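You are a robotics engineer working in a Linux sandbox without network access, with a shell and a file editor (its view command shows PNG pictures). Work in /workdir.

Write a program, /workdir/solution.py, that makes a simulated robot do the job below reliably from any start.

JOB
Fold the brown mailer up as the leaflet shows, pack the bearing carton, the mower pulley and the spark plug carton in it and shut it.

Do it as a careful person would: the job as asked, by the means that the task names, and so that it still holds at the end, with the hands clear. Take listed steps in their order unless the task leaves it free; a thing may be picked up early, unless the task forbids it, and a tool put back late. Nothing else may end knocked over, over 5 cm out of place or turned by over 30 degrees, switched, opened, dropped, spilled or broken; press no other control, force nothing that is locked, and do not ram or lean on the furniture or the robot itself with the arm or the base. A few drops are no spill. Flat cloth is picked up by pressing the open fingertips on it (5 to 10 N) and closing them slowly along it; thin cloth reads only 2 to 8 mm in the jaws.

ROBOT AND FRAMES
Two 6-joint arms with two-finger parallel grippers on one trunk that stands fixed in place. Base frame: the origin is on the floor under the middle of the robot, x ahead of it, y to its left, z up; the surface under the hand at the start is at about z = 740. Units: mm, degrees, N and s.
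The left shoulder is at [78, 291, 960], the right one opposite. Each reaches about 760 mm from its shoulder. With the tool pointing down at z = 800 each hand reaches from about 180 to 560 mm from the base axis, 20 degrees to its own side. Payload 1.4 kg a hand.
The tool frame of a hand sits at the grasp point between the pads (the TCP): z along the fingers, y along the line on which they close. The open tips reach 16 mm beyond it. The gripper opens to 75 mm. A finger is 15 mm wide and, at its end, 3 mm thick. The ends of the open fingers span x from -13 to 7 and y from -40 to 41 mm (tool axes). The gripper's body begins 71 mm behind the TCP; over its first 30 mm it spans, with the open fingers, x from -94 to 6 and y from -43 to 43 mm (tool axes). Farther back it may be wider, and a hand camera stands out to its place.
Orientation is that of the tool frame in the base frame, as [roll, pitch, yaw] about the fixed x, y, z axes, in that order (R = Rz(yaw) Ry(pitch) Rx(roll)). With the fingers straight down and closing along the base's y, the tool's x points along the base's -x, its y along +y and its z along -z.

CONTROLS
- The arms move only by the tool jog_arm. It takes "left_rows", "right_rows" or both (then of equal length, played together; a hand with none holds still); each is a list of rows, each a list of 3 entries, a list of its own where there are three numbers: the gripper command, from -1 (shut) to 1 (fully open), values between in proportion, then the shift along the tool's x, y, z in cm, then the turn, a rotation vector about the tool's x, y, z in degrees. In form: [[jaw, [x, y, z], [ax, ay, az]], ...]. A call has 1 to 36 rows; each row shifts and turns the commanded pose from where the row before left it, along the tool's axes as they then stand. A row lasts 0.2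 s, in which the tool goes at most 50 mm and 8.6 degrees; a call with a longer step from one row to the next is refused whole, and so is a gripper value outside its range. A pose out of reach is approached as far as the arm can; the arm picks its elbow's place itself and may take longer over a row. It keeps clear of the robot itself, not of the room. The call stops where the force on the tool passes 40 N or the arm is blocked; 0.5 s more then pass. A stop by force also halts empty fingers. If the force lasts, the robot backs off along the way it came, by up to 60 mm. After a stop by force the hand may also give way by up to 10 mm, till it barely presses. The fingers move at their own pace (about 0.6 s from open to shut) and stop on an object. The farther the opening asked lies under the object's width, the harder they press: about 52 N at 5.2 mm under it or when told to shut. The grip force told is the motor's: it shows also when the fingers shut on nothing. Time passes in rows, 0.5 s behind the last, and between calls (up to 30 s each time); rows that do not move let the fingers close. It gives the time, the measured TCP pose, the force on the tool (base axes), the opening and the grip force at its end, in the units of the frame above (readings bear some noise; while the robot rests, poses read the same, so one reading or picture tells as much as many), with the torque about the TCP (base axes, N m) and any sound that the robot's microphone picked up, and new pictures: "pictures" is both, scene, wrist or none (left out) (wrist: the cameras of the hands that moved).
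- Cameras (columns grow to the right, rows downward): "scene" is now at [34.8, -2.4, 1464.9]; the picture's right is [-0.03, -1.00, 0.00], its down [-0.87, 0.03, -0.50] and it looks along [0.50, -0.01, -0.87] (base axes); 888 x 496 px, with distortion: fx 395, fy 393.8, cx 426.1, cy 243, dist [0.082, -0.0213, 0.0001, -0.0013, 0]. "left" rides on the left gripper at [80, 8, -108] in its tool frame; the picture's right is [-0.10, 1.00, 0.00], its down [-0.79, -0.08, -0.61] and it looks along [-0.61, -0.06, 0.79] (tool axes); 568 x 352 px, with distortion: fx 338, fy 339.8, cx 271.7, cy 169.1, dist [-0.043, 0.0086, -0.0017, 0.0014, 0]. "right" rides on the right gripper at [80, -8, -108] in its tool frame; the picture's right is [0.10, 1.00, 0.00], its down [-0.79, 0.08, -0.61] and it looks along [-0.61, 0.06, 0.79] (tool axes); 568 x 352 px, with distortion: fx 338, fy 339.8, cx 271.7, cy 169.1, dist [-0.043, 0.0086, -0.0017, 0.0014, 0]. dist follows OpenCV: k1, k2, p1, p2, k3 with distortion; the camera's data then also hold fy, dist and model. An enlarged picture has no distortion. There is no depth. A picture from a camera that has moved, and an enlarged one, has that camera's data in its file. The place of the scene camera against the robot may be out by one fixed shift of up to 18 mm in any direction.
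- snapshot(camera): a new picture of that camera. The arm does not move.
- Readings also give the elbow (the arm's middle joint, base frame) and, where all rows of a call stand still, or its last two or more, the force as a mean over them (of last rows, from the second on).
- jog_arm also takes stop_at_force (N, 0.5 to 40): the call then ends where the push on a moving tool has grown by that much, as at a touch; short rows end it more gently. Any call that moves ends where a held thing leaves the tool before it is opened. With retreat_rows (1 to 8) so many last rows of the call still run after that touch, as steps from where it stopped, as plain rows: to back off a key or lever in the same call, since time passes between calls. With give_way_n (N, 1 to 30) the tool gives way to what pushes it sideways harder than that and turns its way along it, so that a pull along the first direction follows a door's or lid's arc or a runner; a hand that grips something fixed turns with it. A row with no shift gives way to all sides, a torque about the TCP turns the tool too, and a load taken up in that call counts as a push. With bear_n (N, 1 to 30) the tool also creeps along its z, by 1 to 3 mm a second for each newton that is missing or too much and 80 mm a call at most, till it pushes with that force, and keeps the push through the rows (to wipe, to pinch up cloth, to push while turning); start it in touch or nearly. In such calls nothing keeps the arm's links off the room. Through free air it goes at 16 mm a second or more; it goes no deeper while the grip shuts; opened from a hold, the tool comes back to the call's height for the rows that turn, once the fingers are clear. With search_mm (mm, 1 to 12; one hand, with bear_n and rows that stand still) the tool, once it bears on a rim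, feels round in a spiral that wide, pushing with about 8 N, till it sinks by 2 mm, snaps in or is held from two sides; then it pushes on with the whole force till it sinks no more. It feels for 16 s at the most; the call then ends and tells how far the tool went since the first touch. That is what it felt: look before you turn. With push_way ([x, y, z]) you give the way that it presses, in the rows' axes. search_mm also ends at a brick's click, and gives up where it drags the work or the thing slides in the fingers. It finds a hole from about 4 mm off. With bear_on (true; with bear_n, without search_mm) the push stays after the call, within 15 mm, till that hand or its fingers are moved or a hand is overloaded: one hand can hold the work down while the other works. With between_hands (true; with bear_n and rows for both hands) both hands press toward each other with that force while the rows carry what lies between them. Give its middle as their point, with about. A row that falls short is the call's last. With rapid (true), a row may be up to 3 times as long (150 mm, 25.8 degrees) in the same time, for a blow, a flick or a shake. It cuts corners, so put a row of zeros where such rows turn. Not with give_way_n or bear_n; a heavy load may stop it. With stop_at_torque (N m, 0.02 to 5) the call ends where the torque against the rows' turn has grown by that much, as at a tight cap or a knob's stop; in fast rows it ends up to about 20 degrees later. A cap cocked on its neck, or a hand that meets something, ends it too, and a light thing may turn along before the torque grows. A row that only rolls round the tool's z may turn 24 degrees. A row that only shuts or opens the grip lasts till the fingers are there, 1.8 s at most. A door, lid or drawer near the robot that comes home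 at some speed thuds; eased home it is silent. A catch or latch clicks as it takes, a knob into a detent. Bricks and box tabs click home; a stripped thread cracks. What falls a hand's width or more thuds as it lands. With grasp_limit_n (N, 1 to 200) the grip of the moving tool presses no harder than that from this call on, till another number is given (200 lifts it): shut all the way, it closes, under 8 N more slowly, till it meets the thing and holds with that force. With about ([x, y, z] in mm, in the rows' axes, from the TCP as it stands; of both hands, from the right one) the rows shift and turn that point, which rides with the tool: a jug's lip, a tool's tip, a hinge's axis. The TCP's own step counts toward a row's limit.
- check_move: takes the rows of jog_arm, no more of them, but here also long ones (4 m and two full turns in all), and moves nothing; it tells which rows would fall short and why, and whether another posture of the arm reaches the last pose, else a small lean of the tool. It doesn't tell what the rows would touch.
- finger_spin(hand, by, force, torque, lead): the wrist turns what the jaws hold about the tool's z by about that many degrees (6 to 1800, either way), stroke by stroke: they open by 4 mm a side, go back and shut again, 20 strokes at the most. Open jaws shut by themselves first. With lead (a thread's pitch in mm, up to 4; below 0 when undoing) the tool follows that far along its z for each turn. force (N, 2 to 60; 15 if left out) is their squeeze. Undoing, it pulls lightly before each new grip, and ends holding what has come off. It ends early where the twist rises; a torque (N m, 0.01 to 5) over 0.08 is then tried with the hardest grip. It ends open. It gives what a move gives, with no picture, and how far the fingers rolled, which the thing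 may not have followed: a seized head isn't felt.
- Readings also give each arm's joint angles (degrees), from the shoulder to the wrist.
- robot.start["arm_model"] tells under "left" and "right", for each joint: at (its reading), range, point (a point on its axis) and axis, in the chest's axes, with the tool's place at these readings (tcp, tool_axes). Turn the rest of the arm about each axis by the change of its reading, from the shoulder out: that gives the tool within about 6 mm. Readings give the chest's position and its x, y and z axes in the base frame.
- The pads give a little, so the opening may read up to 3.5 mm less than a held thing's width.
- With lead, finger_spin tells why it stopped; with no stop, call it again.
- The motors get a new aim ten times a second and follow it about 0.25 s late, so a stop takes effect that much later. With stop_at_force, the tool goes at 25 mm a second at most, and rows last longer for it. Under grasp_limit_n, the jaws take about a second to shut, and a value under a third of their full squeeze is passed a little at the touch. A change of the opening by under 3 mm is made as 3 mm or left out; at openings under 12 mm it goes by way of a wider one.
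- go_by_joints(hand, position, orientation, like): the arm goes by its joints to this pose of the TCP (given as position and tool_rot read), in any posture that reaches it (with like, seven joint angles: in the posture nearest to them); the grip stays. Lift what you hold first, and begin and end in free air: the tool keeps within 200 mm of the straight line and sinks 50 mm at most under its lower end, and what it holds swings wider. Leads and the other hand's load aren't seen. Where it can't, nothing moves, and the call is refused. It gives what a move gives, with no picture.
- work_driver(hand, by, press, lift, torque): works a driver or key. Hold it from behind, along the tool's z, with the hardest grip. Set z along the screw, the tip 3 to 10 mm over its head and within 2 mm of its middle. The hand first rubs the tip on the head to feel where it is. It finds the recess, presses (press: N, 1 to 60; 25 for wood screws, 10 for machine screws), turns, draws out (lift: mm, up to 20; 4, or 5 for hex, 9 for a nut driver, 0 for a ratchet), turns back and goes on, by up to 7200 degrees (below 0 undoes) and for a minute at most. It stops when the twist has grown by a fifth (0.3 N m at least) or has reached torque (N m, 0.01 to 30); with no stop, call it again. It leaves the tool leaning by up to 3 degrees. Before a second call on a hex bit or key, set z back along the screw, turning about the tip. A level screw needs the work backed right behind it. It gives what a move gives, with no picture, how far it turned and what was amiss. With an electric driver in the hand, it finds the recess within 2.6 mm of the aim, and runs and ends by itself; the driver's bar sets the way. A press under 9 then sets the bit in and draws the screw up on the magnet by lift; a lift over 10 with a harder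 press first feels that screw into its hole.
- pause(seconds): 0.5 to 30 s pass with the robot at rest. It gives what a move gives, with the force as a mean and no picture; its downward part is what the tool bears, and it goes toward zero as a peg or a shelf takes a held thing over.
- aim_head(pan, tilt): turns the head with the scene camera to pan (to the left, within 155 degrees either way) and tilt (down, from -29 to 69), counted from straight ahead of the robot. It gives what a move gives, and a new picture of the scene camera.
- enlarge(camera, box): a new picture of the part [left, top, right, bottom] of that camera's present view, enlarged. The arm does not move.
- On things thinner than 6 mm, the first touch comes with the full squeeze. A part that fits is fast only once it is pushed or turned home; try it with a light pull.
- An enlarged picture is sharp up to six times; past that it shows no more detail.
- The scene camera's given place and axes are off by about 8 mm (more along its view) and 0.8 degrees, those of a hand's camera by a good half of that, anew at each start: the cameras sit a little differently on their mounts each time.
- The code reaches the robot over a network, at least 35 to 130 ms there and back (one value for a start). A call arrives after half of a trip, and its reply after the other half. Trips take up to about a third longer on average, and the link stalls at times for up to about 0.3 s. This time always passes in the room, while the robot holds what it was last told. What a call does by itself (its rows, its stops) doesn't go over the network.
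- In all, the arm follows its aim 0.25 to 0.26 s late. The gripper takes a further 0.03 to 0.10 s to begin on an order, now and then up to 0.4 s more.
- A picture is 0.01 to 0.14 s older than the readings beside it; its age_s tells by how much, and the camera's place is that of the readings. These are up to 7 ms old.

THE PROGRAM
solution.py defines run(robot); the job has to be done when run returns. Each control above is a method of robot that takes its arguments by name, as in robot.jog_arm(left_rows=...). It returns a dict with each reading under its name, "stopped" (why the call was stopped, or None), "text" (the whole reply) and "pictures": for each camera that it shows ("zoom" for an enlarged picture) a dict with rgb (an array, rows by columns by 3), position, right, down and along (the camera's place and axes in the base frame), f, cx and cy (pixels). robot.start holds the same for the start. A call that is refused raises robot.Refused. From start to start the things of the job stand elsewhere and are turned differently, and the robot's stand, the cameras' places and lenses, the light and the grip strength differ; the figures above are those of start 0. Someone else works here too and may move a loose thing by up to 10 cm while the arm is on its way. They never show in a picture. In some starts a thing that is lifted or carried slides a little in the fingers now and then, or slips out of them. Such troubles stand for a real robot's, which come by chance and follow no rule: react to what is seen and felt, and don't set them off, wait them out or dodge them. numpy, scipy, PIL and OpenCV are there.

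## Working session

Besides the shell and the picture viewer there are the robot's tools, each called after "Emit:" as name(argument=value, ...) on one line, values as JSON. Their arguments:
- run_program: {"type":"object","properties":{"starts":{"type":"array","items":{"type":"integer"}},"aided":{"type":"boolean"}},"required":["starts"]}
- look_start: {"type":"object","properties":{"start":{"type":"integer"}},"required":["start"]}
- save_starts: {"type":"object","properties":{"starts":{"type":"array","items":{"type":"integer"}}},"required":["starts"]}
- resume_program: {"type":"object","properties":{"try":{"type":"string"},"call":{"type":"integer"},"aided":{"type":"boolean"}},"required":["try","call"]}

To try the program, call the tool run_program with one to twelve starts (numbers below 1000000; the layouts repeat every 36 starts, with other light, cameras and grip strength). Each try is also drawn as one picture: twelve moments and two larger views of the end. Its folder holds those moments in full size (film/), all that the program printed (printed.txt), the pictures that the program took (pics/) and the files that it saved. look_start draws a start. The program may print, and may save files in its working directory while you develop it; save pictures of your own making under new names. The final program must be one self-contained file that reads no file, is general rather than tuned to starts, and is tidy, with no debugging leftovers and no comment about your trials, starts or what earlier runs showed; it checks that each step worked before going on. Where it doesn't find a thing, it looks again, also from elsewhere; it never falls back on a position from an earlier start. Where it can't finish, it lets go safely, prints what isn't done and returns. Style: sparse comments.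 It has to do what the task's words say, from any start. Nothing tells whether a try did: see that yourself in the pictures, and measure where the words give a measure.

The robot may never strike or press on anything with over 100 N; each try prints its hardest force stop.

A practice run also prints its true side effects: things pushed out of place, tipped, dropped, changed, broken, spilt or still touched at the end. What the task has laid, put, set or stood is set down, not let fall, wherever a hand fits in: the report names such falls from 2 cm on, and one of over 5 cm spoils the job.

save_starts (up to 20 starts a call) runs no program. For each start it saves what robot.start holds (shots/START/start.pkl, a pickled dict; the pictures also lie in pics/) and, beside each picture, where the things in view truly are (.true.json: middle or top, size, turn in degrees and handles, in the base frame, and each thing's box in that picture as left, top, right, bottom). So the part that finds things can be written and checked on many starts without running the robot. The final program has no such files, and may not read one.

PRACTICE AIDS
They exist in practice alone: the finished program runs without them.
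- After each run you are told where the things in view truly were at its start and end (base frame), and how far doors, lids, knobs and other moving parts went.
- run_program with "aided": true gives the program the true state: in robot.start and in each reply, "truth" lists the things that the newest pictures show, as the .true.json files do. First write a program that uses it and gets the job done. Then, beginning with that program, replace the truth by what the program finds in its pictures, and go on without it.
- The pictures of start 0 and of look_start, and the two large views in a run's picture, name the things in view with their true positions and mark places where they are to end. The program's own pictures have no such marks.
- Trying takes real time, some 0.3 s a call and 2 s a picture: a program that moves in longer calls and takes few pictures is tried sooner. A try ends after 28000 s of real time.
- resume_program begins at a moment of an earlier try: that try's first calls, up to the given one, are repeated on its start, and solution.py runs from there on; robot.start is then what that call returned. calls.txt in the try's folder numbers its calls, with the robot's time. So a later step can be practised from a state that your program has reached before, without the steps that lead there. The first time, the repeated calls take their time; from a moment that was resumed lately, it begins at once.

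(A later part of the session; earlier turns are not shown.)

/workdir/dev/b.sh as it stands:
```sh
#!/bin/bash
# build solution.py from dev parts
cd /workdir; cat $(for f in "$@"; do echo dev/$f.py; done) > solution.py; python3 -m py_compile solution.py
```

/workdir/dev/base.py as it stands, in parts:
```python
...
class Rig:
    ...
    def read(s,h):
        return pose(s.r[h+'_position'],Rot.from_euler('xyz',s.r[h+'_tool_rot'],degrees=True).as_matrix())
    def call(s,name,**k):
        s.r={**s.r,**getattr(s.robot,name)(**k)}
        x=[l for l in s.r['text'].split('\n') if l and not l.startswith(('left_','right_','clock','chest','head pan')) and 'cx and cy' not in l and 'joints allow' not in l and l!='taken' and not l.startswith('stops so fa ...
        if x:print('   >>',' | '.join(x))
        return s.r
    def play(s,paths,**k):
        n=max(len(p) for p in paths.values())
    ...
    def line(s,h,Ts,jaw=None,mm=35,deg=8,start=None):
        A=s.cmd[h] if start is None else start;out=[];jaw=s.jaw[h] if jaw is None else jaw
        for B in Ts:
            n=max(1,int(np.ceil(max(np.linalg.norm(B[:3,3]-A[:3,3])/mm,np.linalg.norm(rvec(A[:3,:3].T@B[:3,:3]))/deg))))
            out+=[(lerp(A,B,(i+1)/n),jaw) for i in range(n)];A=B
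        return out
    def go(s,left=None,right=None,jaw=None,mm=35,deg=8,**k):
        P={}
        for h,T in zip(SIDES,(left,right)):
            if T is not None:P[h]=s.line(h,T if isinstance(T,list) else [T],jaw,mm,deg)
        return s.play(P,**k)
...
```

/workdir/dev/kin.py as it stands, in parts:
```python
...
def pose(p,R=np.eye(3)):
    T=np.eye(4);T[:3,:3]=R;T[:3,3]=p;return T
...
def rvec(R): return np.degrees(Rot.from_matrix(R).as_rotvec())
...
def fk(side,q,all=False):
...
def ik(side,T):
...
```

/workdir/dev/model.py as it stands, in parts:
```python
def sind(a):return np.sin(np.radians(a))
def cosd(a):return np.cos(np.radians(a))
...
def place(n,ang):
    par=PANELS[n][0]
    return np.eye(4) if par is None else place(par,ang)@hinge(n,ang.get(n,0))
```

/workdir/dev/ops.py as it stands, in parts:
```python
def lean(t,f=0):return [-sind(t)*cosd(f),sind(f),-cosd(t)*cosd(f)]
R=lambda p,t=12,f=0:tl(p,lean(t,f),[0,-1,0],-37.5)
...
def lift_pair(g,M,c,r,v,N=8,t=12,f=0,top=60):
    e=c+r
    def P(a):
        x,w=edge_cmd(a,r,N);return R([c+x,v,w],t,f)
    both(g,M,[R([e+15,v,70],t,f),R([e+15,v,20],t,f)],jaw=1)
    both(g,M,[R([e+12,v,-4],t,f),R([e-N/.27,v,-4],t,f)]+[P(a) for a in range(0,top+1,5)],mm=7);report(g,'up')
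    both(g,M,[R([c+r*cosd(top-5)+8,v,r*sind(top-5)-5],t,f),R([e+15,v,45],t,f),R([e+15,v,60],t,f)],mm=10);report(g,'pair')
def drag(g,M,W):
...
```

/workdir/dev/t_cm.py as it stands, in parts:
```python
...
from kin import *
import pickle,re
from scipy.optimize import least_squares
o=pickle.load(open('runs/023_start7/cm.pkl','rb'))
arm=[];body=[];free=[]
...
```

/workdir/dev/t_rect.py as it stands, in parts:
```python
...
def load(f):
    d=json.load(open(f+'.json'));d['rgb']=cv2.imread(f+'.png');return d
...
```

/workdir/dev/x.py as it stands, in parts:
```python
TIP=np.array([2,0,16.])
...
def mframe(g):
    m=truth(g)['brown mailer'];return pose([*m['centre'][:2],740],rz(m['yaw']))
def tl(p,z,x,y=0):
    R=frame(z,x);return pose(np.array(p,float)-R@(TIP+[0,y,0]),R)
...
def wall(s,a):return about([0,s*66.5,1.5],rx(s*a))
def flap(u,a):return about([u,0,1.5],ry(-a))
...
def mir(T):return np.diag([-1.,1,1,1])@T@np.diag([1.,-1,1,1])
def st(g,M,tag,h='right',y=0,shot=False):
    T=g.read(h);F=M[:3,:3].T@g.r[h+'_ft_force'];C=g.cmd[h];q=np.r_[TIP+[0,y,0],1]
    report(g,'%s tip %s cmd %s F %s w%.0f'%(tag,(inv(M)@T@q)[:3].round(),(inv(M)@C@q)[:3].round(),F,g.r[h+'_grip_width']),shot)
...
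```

View /workdir/runs/024_start7/film.png

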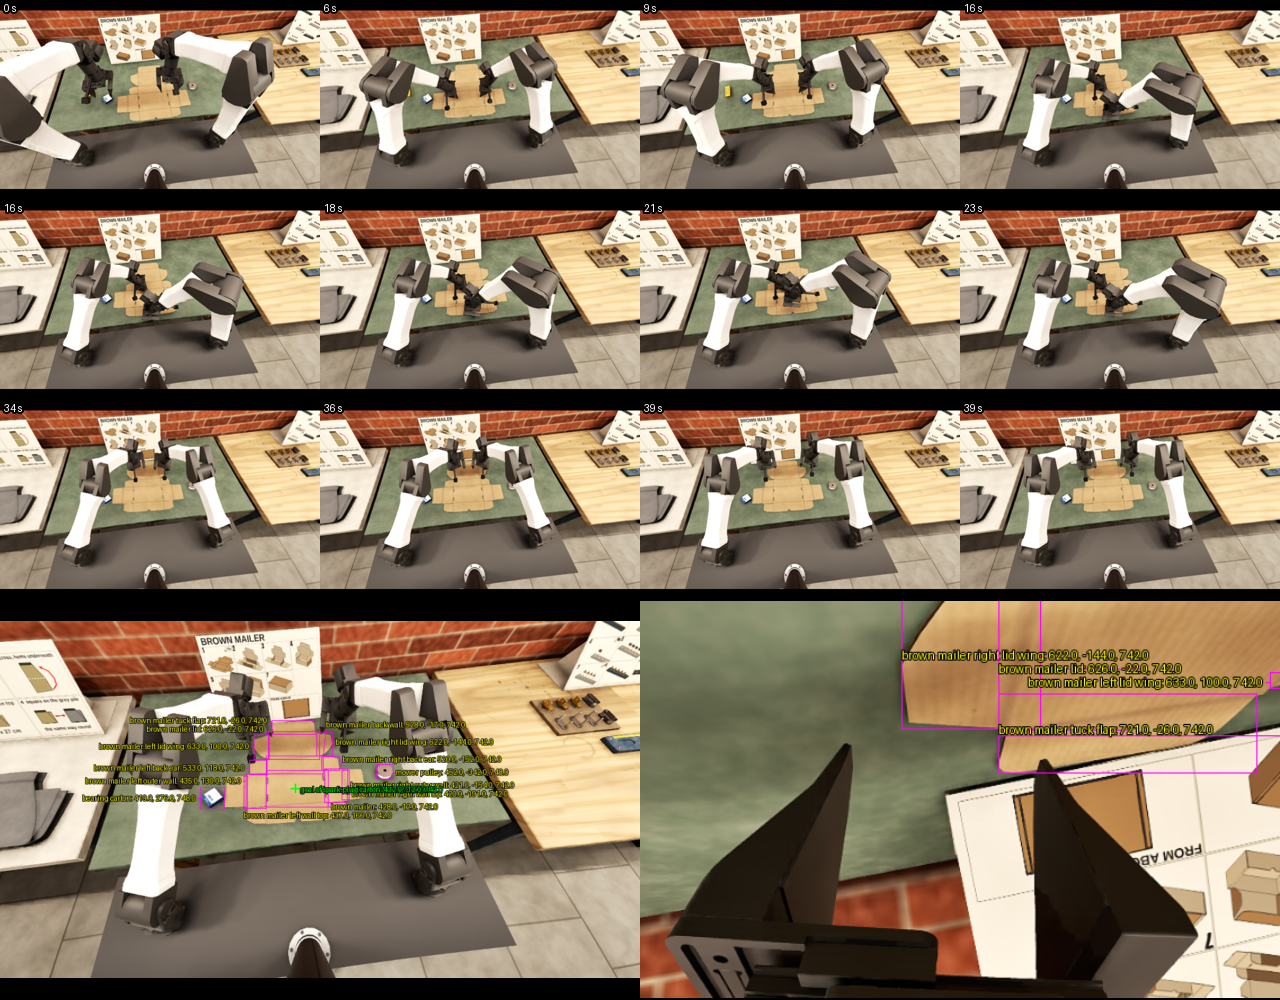

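```bash
cd /workdir; cat runs/024_start7/calls.txt | tr '\n' ';'
```

```text
1 2.4 s jog_arm;2 4.0 s jog_arm;3 5.5 s jog_arm;4 6.7 s jog_arm;5 8.5 s jog_arm;6 8.6 s snapshot;7 12.0 s jog_arm;8 13.3 s jog_arm;9 15.5 s jog_arm;10 15.6 s snapshot;11 17.8 s jog_arm;12 17.8 s snapshot;13 20.8 s jog_arm;14 23.0 s jog_arm;15 23.1 s snapshot;16 24.3 s jog_arm;17 26.7 s jog_arm;18 34.5 s jog_arm;19 36.3 s jog_arm;20 36.3 s snapshot;21 38.9 s jog_arm;22 39.0 s snapshot;
```

```bash
cd /workdir
python3 - <<'E'
s=open('dev/base.py').read()
s=s.replace("        return s.r\n    def play","        if name in('jog_arm','pause'):LOG.append((dict(s.cmd),{k:v for k,v in s.r.items() if k not in('pictures','text')}));pickle.dump(LOG,open('log.pkl','wb'))\n        return s.r\n    def play",1)
s="import pickle\nLOG=[]\n"+s
open('dev/base.py','w').write(s)
E
cat >> dev/kin.py <<'E'
KP=np.radians([80,80,80,10,10,10.])*1000
def jac(side,q,at):
    T=fk(side,q);J=np.zeros((6,6))
    for i in range(6):
        U=fk(side,q+np.eye(6)[i]*.01);J[:3,i]=((U-T)@np.r_[at,1])[:3]*100;J[3:,i]=np.radians(rvec(U[:3,:3]@T[:3,:3].T))*100
    return np.degrees(J)
def loaded(side,T,F,at):
    q=ik(side,T)
    return fk(side,q+jac(side,q,at)[:3].T@F/KP)
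E
cat >> dev/ops.py <<'E'
def hold(g,h,T,n=14):
    g.go(**{h:[pose([0,0,12])@T,pose([0,0,-3])@T]},mm=7,jaw=-1)
    U=g.read(h);U=pose([0,0,U[2,3]-T[2,3]])@T
    g.go(**{h:loaded(h,U,[0,0,-n],TIP)},mm=8,deg=2)
def unhold(g,h,T):
    g.go(**{h:[T,pose([0,0,60])@T]},mm=15,deg=3)
def grip(g,h,T,side,k0=1,k1=0,**k):
    g.play({h:[(T@pose([0,side*37.5*c,0]),2*c-1) for c in list(np.linspace(k0,k1,6)[1:])+[k1]*2]},**k)
E
cat > dev/e6.py <<'E'
def run(robot):
    g=Rig(robot);M=mframe(g)
    lift_pair(g,M,105,62.5,93);M=mframe(g)
    H=lambda w:M@tl([-30,-35,w],lean(-22),[-1,0,0])
    g.play({'left':g.line('left',[M@mir(R([150,30,90])),H(40)],-1),'right':g.line('right',[M@R([190,98,20],40)],1)})
    hold(g,'left',H(3));st(g,M,'held','left',shot=True);M=mframe(g)
    G=lambda th,ph,y=0:M@wall(1,th)@flap(105,ph)@tl([138,98,1.5],[-1,0,0],[0,-1,0],y)
    g.go(right=[M@R([185,98,5],40),M@R([152,98,5],40),G(0,40,-37.5)],mm=8)
    grip(g,'right',G(0,40),1);st(g,M,'pinch',shot=True)
    g.go(right=[G(b,40) for b in np.linspace(8,52,7)]);st(g,M,'wall',shot=True)
    g.go(right=[G(b,25) for b in (40,30,22)]);g.go(right=[g.cmd['right']]*3,jaw=-.3)
    g.go(right=g.cmd['right']@pose([0,0,-60]));st(g,M,'rel',shot=True)
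    W=lambda th,ph,f,y=0,u=122:M@place('wingR',{'back':th,'wingR':ph})@tl([u,208,1.5],[-cosd(f),sind(f),0],[0,-1,0],y)
    g.go(right=[M@R([200,205,50],45,22),M@R([190,205,12],45,22),M@R([140,205,14],45,22)],jaw=0,mm=15,pictures='wrist');st(g,M,'under')
    g.play({'right':g.line('right',[W(20,30,22)],0,8)+[(W(20,30,22),-.7)]*3},pictures='wrist');st(g,M,'fork')
    for a in (((35,35,12),(60,35,-10)),((85,30,-30),)):
        g.go(right=[W(*b) for b in a],mm=15,deg=5,pictures='both');st(g,M,'wing %d'%a[-1][0])
    g.go(right=[g.cmd['right']]*3,jaw=-1)
    g.go(left=[H(3),H(40),M@tl([-230,-30,120],lean(-22),[-1,0,0])],mm=20,pictures='both');st(g,M,'left off')
    for a in (((100,20,-30),),((115,5,-30),(132,-8,-30))):
        g.go(right=[W(*b) for b in a],mm=15,deg=5,pictures='both');st(g,M,'wing %d'%a[-1][0])
    P=lambda th,r=52,d=0:M@tl((wall(1,th)@[-40,66.5+r,-d,1])[:3],lean(-20,10),[0,-1,0])
    g.go(left=[M@tl([-200,90,150],lean(-20,10),[0,-1,0]),P(132,52,60),P(132,52,8)],mm=25);g.go(left=P(138),mm=6,pictures='both');st(g,M,'touch','left')
    g.go(right=[g.cmd['right']]*3,jaw=.5);g.go(right=g.cmd['right']@pose([0,0,-80]),mm=20,pictures='scene');st(g,M,'right off','left')
    g.go(left=[P(a,55) for a in (150,160,170,180)]+[P(180,55,-15)],mm=6,pictures='both');st(g,M,'flat','left')
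    g.call('pause',seconds=20);st(g,M,'flat','left',shot=True)
    g.go(left=[P(a,52) for a in (180,165,150,135,120)]+[P(120,52,50)],mm=10,pictures='both');st(g,M,'rel','left')
E
dev/b.sh kin model base x ops e6
```

```text
(no output)
```

Emit:
run_program(starts=[7], aided=true)

```text
start 7: the program ran to its end; ended at 86 s after 34 calls; force stops 0; side effects: spares box lid is still touched; picture: runs/025_start7/film.png
truly, at the start (base frame, mm): brown mailer middle [367.0, -46.0, 741.0], turned -90.0 degrees; bearing carton middle [418.0, 270.0, 748.0], turned 34.0 degrees; brown mailer inside top [371.0, -46.0, 743.0], turned -90.0 degrees; mower pulley middle [452.0, -342.0, 748.0], turned -23.0 degrees; spark plug carton middle [492.0, 403.0, 749.0], turned -170.0 degrees; brown mailer left inner wall middle [368.0, 169.0, 741.0], turned to 0.0 degrees (shut 90.0, open 0.0); brown mailer right front ear middle [268.0, -180.0, 741.0], turned to -0.0 degrees (shut 90.0, open 0.0); brown mailer right outer wall middle [367.0, -188.0, 741.0], turned to 0.0 degrees (shut 90.0, open 0.0); brown mailer front wall middle [268.0, -45.0, 741.0], turned to 0.0 degrees (shut 90.0, open 0.0); brown mailer left wall top middle [368.0, 133.0, 741.0], turned to 0.0 degrees (shut 90.0, open 0.0); brown mailer right wall top middle [366.0, -225.0, 741.0], turned to 0.0 degrees (shut 90.0, open 0.0); brown mailer left outer wall middle [368.0, 96.0, 741.0], turned to 0.0 degrees (shut 90.0, open 0.0); brown mailer left front ear middle [269.0, 90.0, 741.0], turned to -0.0 degrees (shut 90.0, open 0.0); brown mailer right inner wall middle [366.0, -261.0, 741.0], turned to 0.0 degrees (shut 90.0, open 0.0); brown mailer right back ear middle [465.0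, -181.0, 741.0], turned to 0.0 degrees (shut 90.0, open 0.0); brown mailer back wall middle [467.0, -46.0, 741.0], turned to -0.0 degrees (shut 90.0, open 0.0)
truly, at the end (base frame, mm): brown mailer middle [285.0, -11.0, 741.0], turned -85.0 degrees; bearing carton middle [418.0, 270.0, 748.0], turned 34.0 degrees; brown mailer inside top [289.0, -11.0, 743.0], turned -85.0 degrees; mower pulley middle [452.0, -342.0, 748.0], turned -23.0 degrees; spark plug carton middle [492.0, 403.0, 749.0], turned -170.0 degrees; brown mailer right lid wing middle [352.0, -128.0, 867.0], turned to 0.8 degrees (shut 90.0, open 0.0); brown mailer back wall middle [360.0, -5.0, 774.0], turned to 75.4 degrees (shut 90.0, open 0.0); brown mailer lid middle [343.0, -6.0, 866.0], turned to 37.5 degrees (shut 90.0, open 0.0); brown mailer right inner wall middle [303.0, -226.0, 743.0], turned to 1.3 degrees (shut 90.0, open 0.0); brown mailer right back ear middle [361.0, -138.0, 775.0], turned to 19.8 degrees (shut 90.0, open 0.0); brown mailer right wall top middle [300.0, -190.0, 742.0], turned to 1.2 degrees (shut 90.0, open 0.0); brown mailer right outer wall middle [297.0, -153.0, 742.0], turned to 0.0 degrees (shut 90.0, open 0.0); brown mailer left lid wing middle [332.0, 115.0, 867.0], turned to 0.0 degrees (shut 90.0, open 0.0); brown mailer right front ear middle [198.0, -154.0, 742.0], turned to 0.2 degrees (shut 90.0, open 0.0); brown mailer left back ear middle [340.0, 128.0, 775.0], turned to 15.3 degrees (shut 90.0, open 0.0); brown mailer tuck flap middle [306.0, -10.0, 953.0], turned to 0.9 degrees (shut 90.0, open 0.0)
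truly, parts that move: brown mailer left inner wall turns from 90 (shut) to 0 (open) degrees: 0 at the start, 0 to 0.2 on the way, 0.2 at the end; brown mailer right front ear turns from 90 (shut) to 0 (open) degrees: -0 at the start, -0 to 0.2 on the way, 0.2 at the end; brown mailer right outer wall turns from 90 (shut) to 0 (open) degrees: 0 at the start, -7 to 0.2 on the way, 0 at the end; brown mailer front wall turns from 90 (shut) to 0 (open) degrees: 0 at the start, 0 to 1.1 on the way, 1 at the end; brown mailer left wall top turns from 90 (shut) to 0 (open) degrees: 0 at the start, 0 to 1 on the way, 1 at the end; brown mailer right wall top turns from 90 (shut) to 0 (open) degrees: 0 at the start, 0 to 4.4 on the way, 1.2 at the end; brown mailer left outer wall turns from 90 (shut) to 0 (open) degrees: 0 at the start, -5.2 to 0.2 on the way, -4 at the end; brown mailer left front ear turns from 90 (shut) to 0 (open) degrees: -0 at the start, -0 to -0 on the way, 0 at the end
[361.0, -47.0, 742.0], -91.0, 0) lbe=46 rbe=47
pair ([361.0, -48.0, 741.0], -91.0, 0) lbe=20 rbe=21
held tip [-34. -35.  -0.] cmd [-68. -65. -31.] F [-1.8 -2.  12. ] w0 ([361.0, -48.0, 741.0], -91.0, 0) lbe=20 rbe=21
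pinch tip [132.  97.  25.] cmd [130.  98.  23.] F [ 0.9 -5.2  2.2] w2 ([362.0, -47.0, 743.0], -91.0, 1) bw=-3 fw=1 lbe=20 rbe=41
wall tip [131.  70.  41.] cmd [130.  69.  39.] F [1.6 0.6 4.6] w2 ([361.0, -46.0, 741.0], -92.0, 0) bw=43 fw=1 lbe=20 rbe=40
rel tip [186.  77.  46.] cmd [189.  81.  50.] F [-2.9 -3.1 -0.5] w26 ([362.0, -45.0, 741.0], -91.0, 0) bw=13 fw=1 lbe=20 rbe=24
under tip [126. 208.  34.] cmd [113. 205.  41.] F [ 2.7  2.4 -0.7] w37 ([362.0, -44.0, 741.0], -90.0, 0) bw=13 fw=1 lbe=20 rbe=24
fork tip [122. 196.  60.] cmd [119. 195.  62.] F [ 0.1  0.4 -0.2] w11 ([362.0, -44.0, 741.0], -90.0, 0) bw=19 fw=1 lbe=20 rbe=24 rlw=20
wing 60 tip [124. 131. 126.] cmd [117. 125. 131.] F [ 1.9  4.7 -3.8] w12 ([362.0, -44.0, 742.0], -90.0, 0) bw=46 fw=1 lbe=20 l=6 rbe=24 rlw=39
wing 85 tip [125.  74. 142.] cmd [119.  66. 144.] F [ 1.1 -0.5 -2.7] w12 ([362.0, -44.0, 742.0], -90.0, 0) bw=68 fw=1 lbe=20 l=8 rbe=24 rlw=44
left off tip [123.  72. 143.] cmd [119.  66. 144.] F [ 0.1  2.1 -0.6] w2 ([361.0, -33.0, 743.0], -92.0, 1) lbe=20 l=9 rbe=24 rlw=35
wing 100 tip [120.  35. 143.] cmd [120.  34. 139.] F [-0.8  0.4  0.5] w2 ([346.0, -18.0, 744.0], -94.0, 2) lbe=20 l=11 rbe=24 rlw=20
wing 132 tip [116. -12. 130.] cmd [122. -26. 109.] F [-0.7  1.4  4.2] w2 ([333.0, -18.0, 743.0], -91.0, 0) lbe=20 low=-1 lwt=1 l=32 rbe=24 rlw=-3 row=-2 rwt=2
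touch tip [-36.  58.  70.] cmd [-40.  29.  37.] F [-0.5 10.3 10.4] w0 ([330.0, -18.0, 743.0], -90.0, 0) bw=98 lbe=19 l=39 rbe=24 rlw=-10 row=-2 rwt=2
   >> right hand out of reach, approached as far as the arm can: row 3 (row 3: joint 6 at its end (1 is at the shoulder); short by 18.0 mm and 0.0 degrees)
STOP None
right off tip [-33.  38.  56.] cmd [-40.  29.  37.] F [-1.2 -0.4  3.5] w0 ([329.0, -18.0, 747.0], -90.0, 2) bw=101 lbe=19 low=-2 l=41 rbe=24 riw=1 row=-3 rwt=2
flat tip [-29.  28.   9.] cmd [-40.  12. -12.] F [-0.8  0.9  4.9] w0 ([319.0, -20.0, 749.0], -92.0, 0) bw=109 lbe=19 low=-5 l=59 rbe=23 riw=2 row=-7 rwt=4
flat tip [-30.  27.   7.] cmd [-40.  12. -12.] F [-0.5  0.5  4.5] w0 ([318.0, -20.0, 747.0], -92.0, 0) bw=109 lbe=15 low=-4 l=59 rbe=20 riw=2 row=-6 rwt=3
rel tip [-40.  88.  75.] cmd [-40.  85.  72.] F [-5.1 -7.8  1. ] w0 ([285.0, -11.0, 741.0], -85.0, 0) bw=75 lbe=15 l=38 rbe=20 riw=1 rwt=1
```

```bash
cd /workdir
python3 - <<'E'
exec(open('dev/kin.py').read())
import pickle
L=pickle.load(open('runs/025_start7/log.pkl','rb'))
X=[];Y=[]
for cmd,r in L:
    for h in('left','right'):
        q=np.array(r[h+'_joint angles']);
        T=pose(r[h+'_position'],Rot.from_euler('xyz',r[h+'_tool_rot'],degrees=True).as_matrix())
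        qr=ik(h,T);qc=ik(h,cmd[h])
        tau=jac(h,qr,[0,0,0]).T@np.r_[r[h+'_ft_force'],1000*np.array(r[h+'_torque'])]
        X.append(qc-qr);Y.append(-tau)
X=np.array(X);Y=np.array(Y);np.set_printoptions(precision=2,suppress=True)
for i in range(6):
    k=abs(X[:,i])<12;a=np.polyfit(X[k,i],Y[k,i],1);print(i,'kp',a[0]*57.3/1000,'off',a[1],'res',np.std(Y[k,i]-np.polyval(a,X[k,i])),'dq pct',np.percentile(X[:,i],[10,25,50,75,90]))
E
```

```text
0 kp 76.39930672696389 off -15.35134034769716 res 332.17473181130293 dq pct [-0.23 -0.09  0.02  0.16  0.38]
1 kp 67.83631270002297 off -127.52150058776719 res 743.9182380046341 dq pct [-0.51 -0.05  0.56  2.03  3.56]
2 kp 23.545045117523323 off 403.8927735487633 res 1214.215226886305 dq pct [-0.42 -0.1   0.42  1.94  2.07]
3 kp 9.233048338462 off -62.49139216924165 res 470.4686307641349 dq pct [-0.75 -0.38  0.05  2.71  3.01]
4 kp 9.767649021693764 off 42.30493083153765 res 179.16517017641087 dq pct [-1.51 -0.43 -0.27  0.18  1.05]
5 kp 11.131388040390307 off 17.75811145813689 res 81.37925876574545 dq pct [-0.5  -0.2   0.01  0.26  0.76]
```

```bash
cd /workdir; ls dev runs
```

```text
dev:
b.sh
base.py
clear.py
e1.py
e2.py
e3.py
e4.py
e5.py
e6.py
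kin.py
model.py
mont.py
ops.py
t_cm.py
t_cm2.py
t_rect.py
x.py

runs:
002_start0
003_start0
004_start0
005_start0
006_start0
007_start0
008_start0
009_start0
010_start0
011_start0
012_start0
013_start0
014_start0
015_start0
016_start0
017_start0
018_start0
019_start0
020_start7
021_start7
022_start7
023_start7
024_start7
025_start7
```

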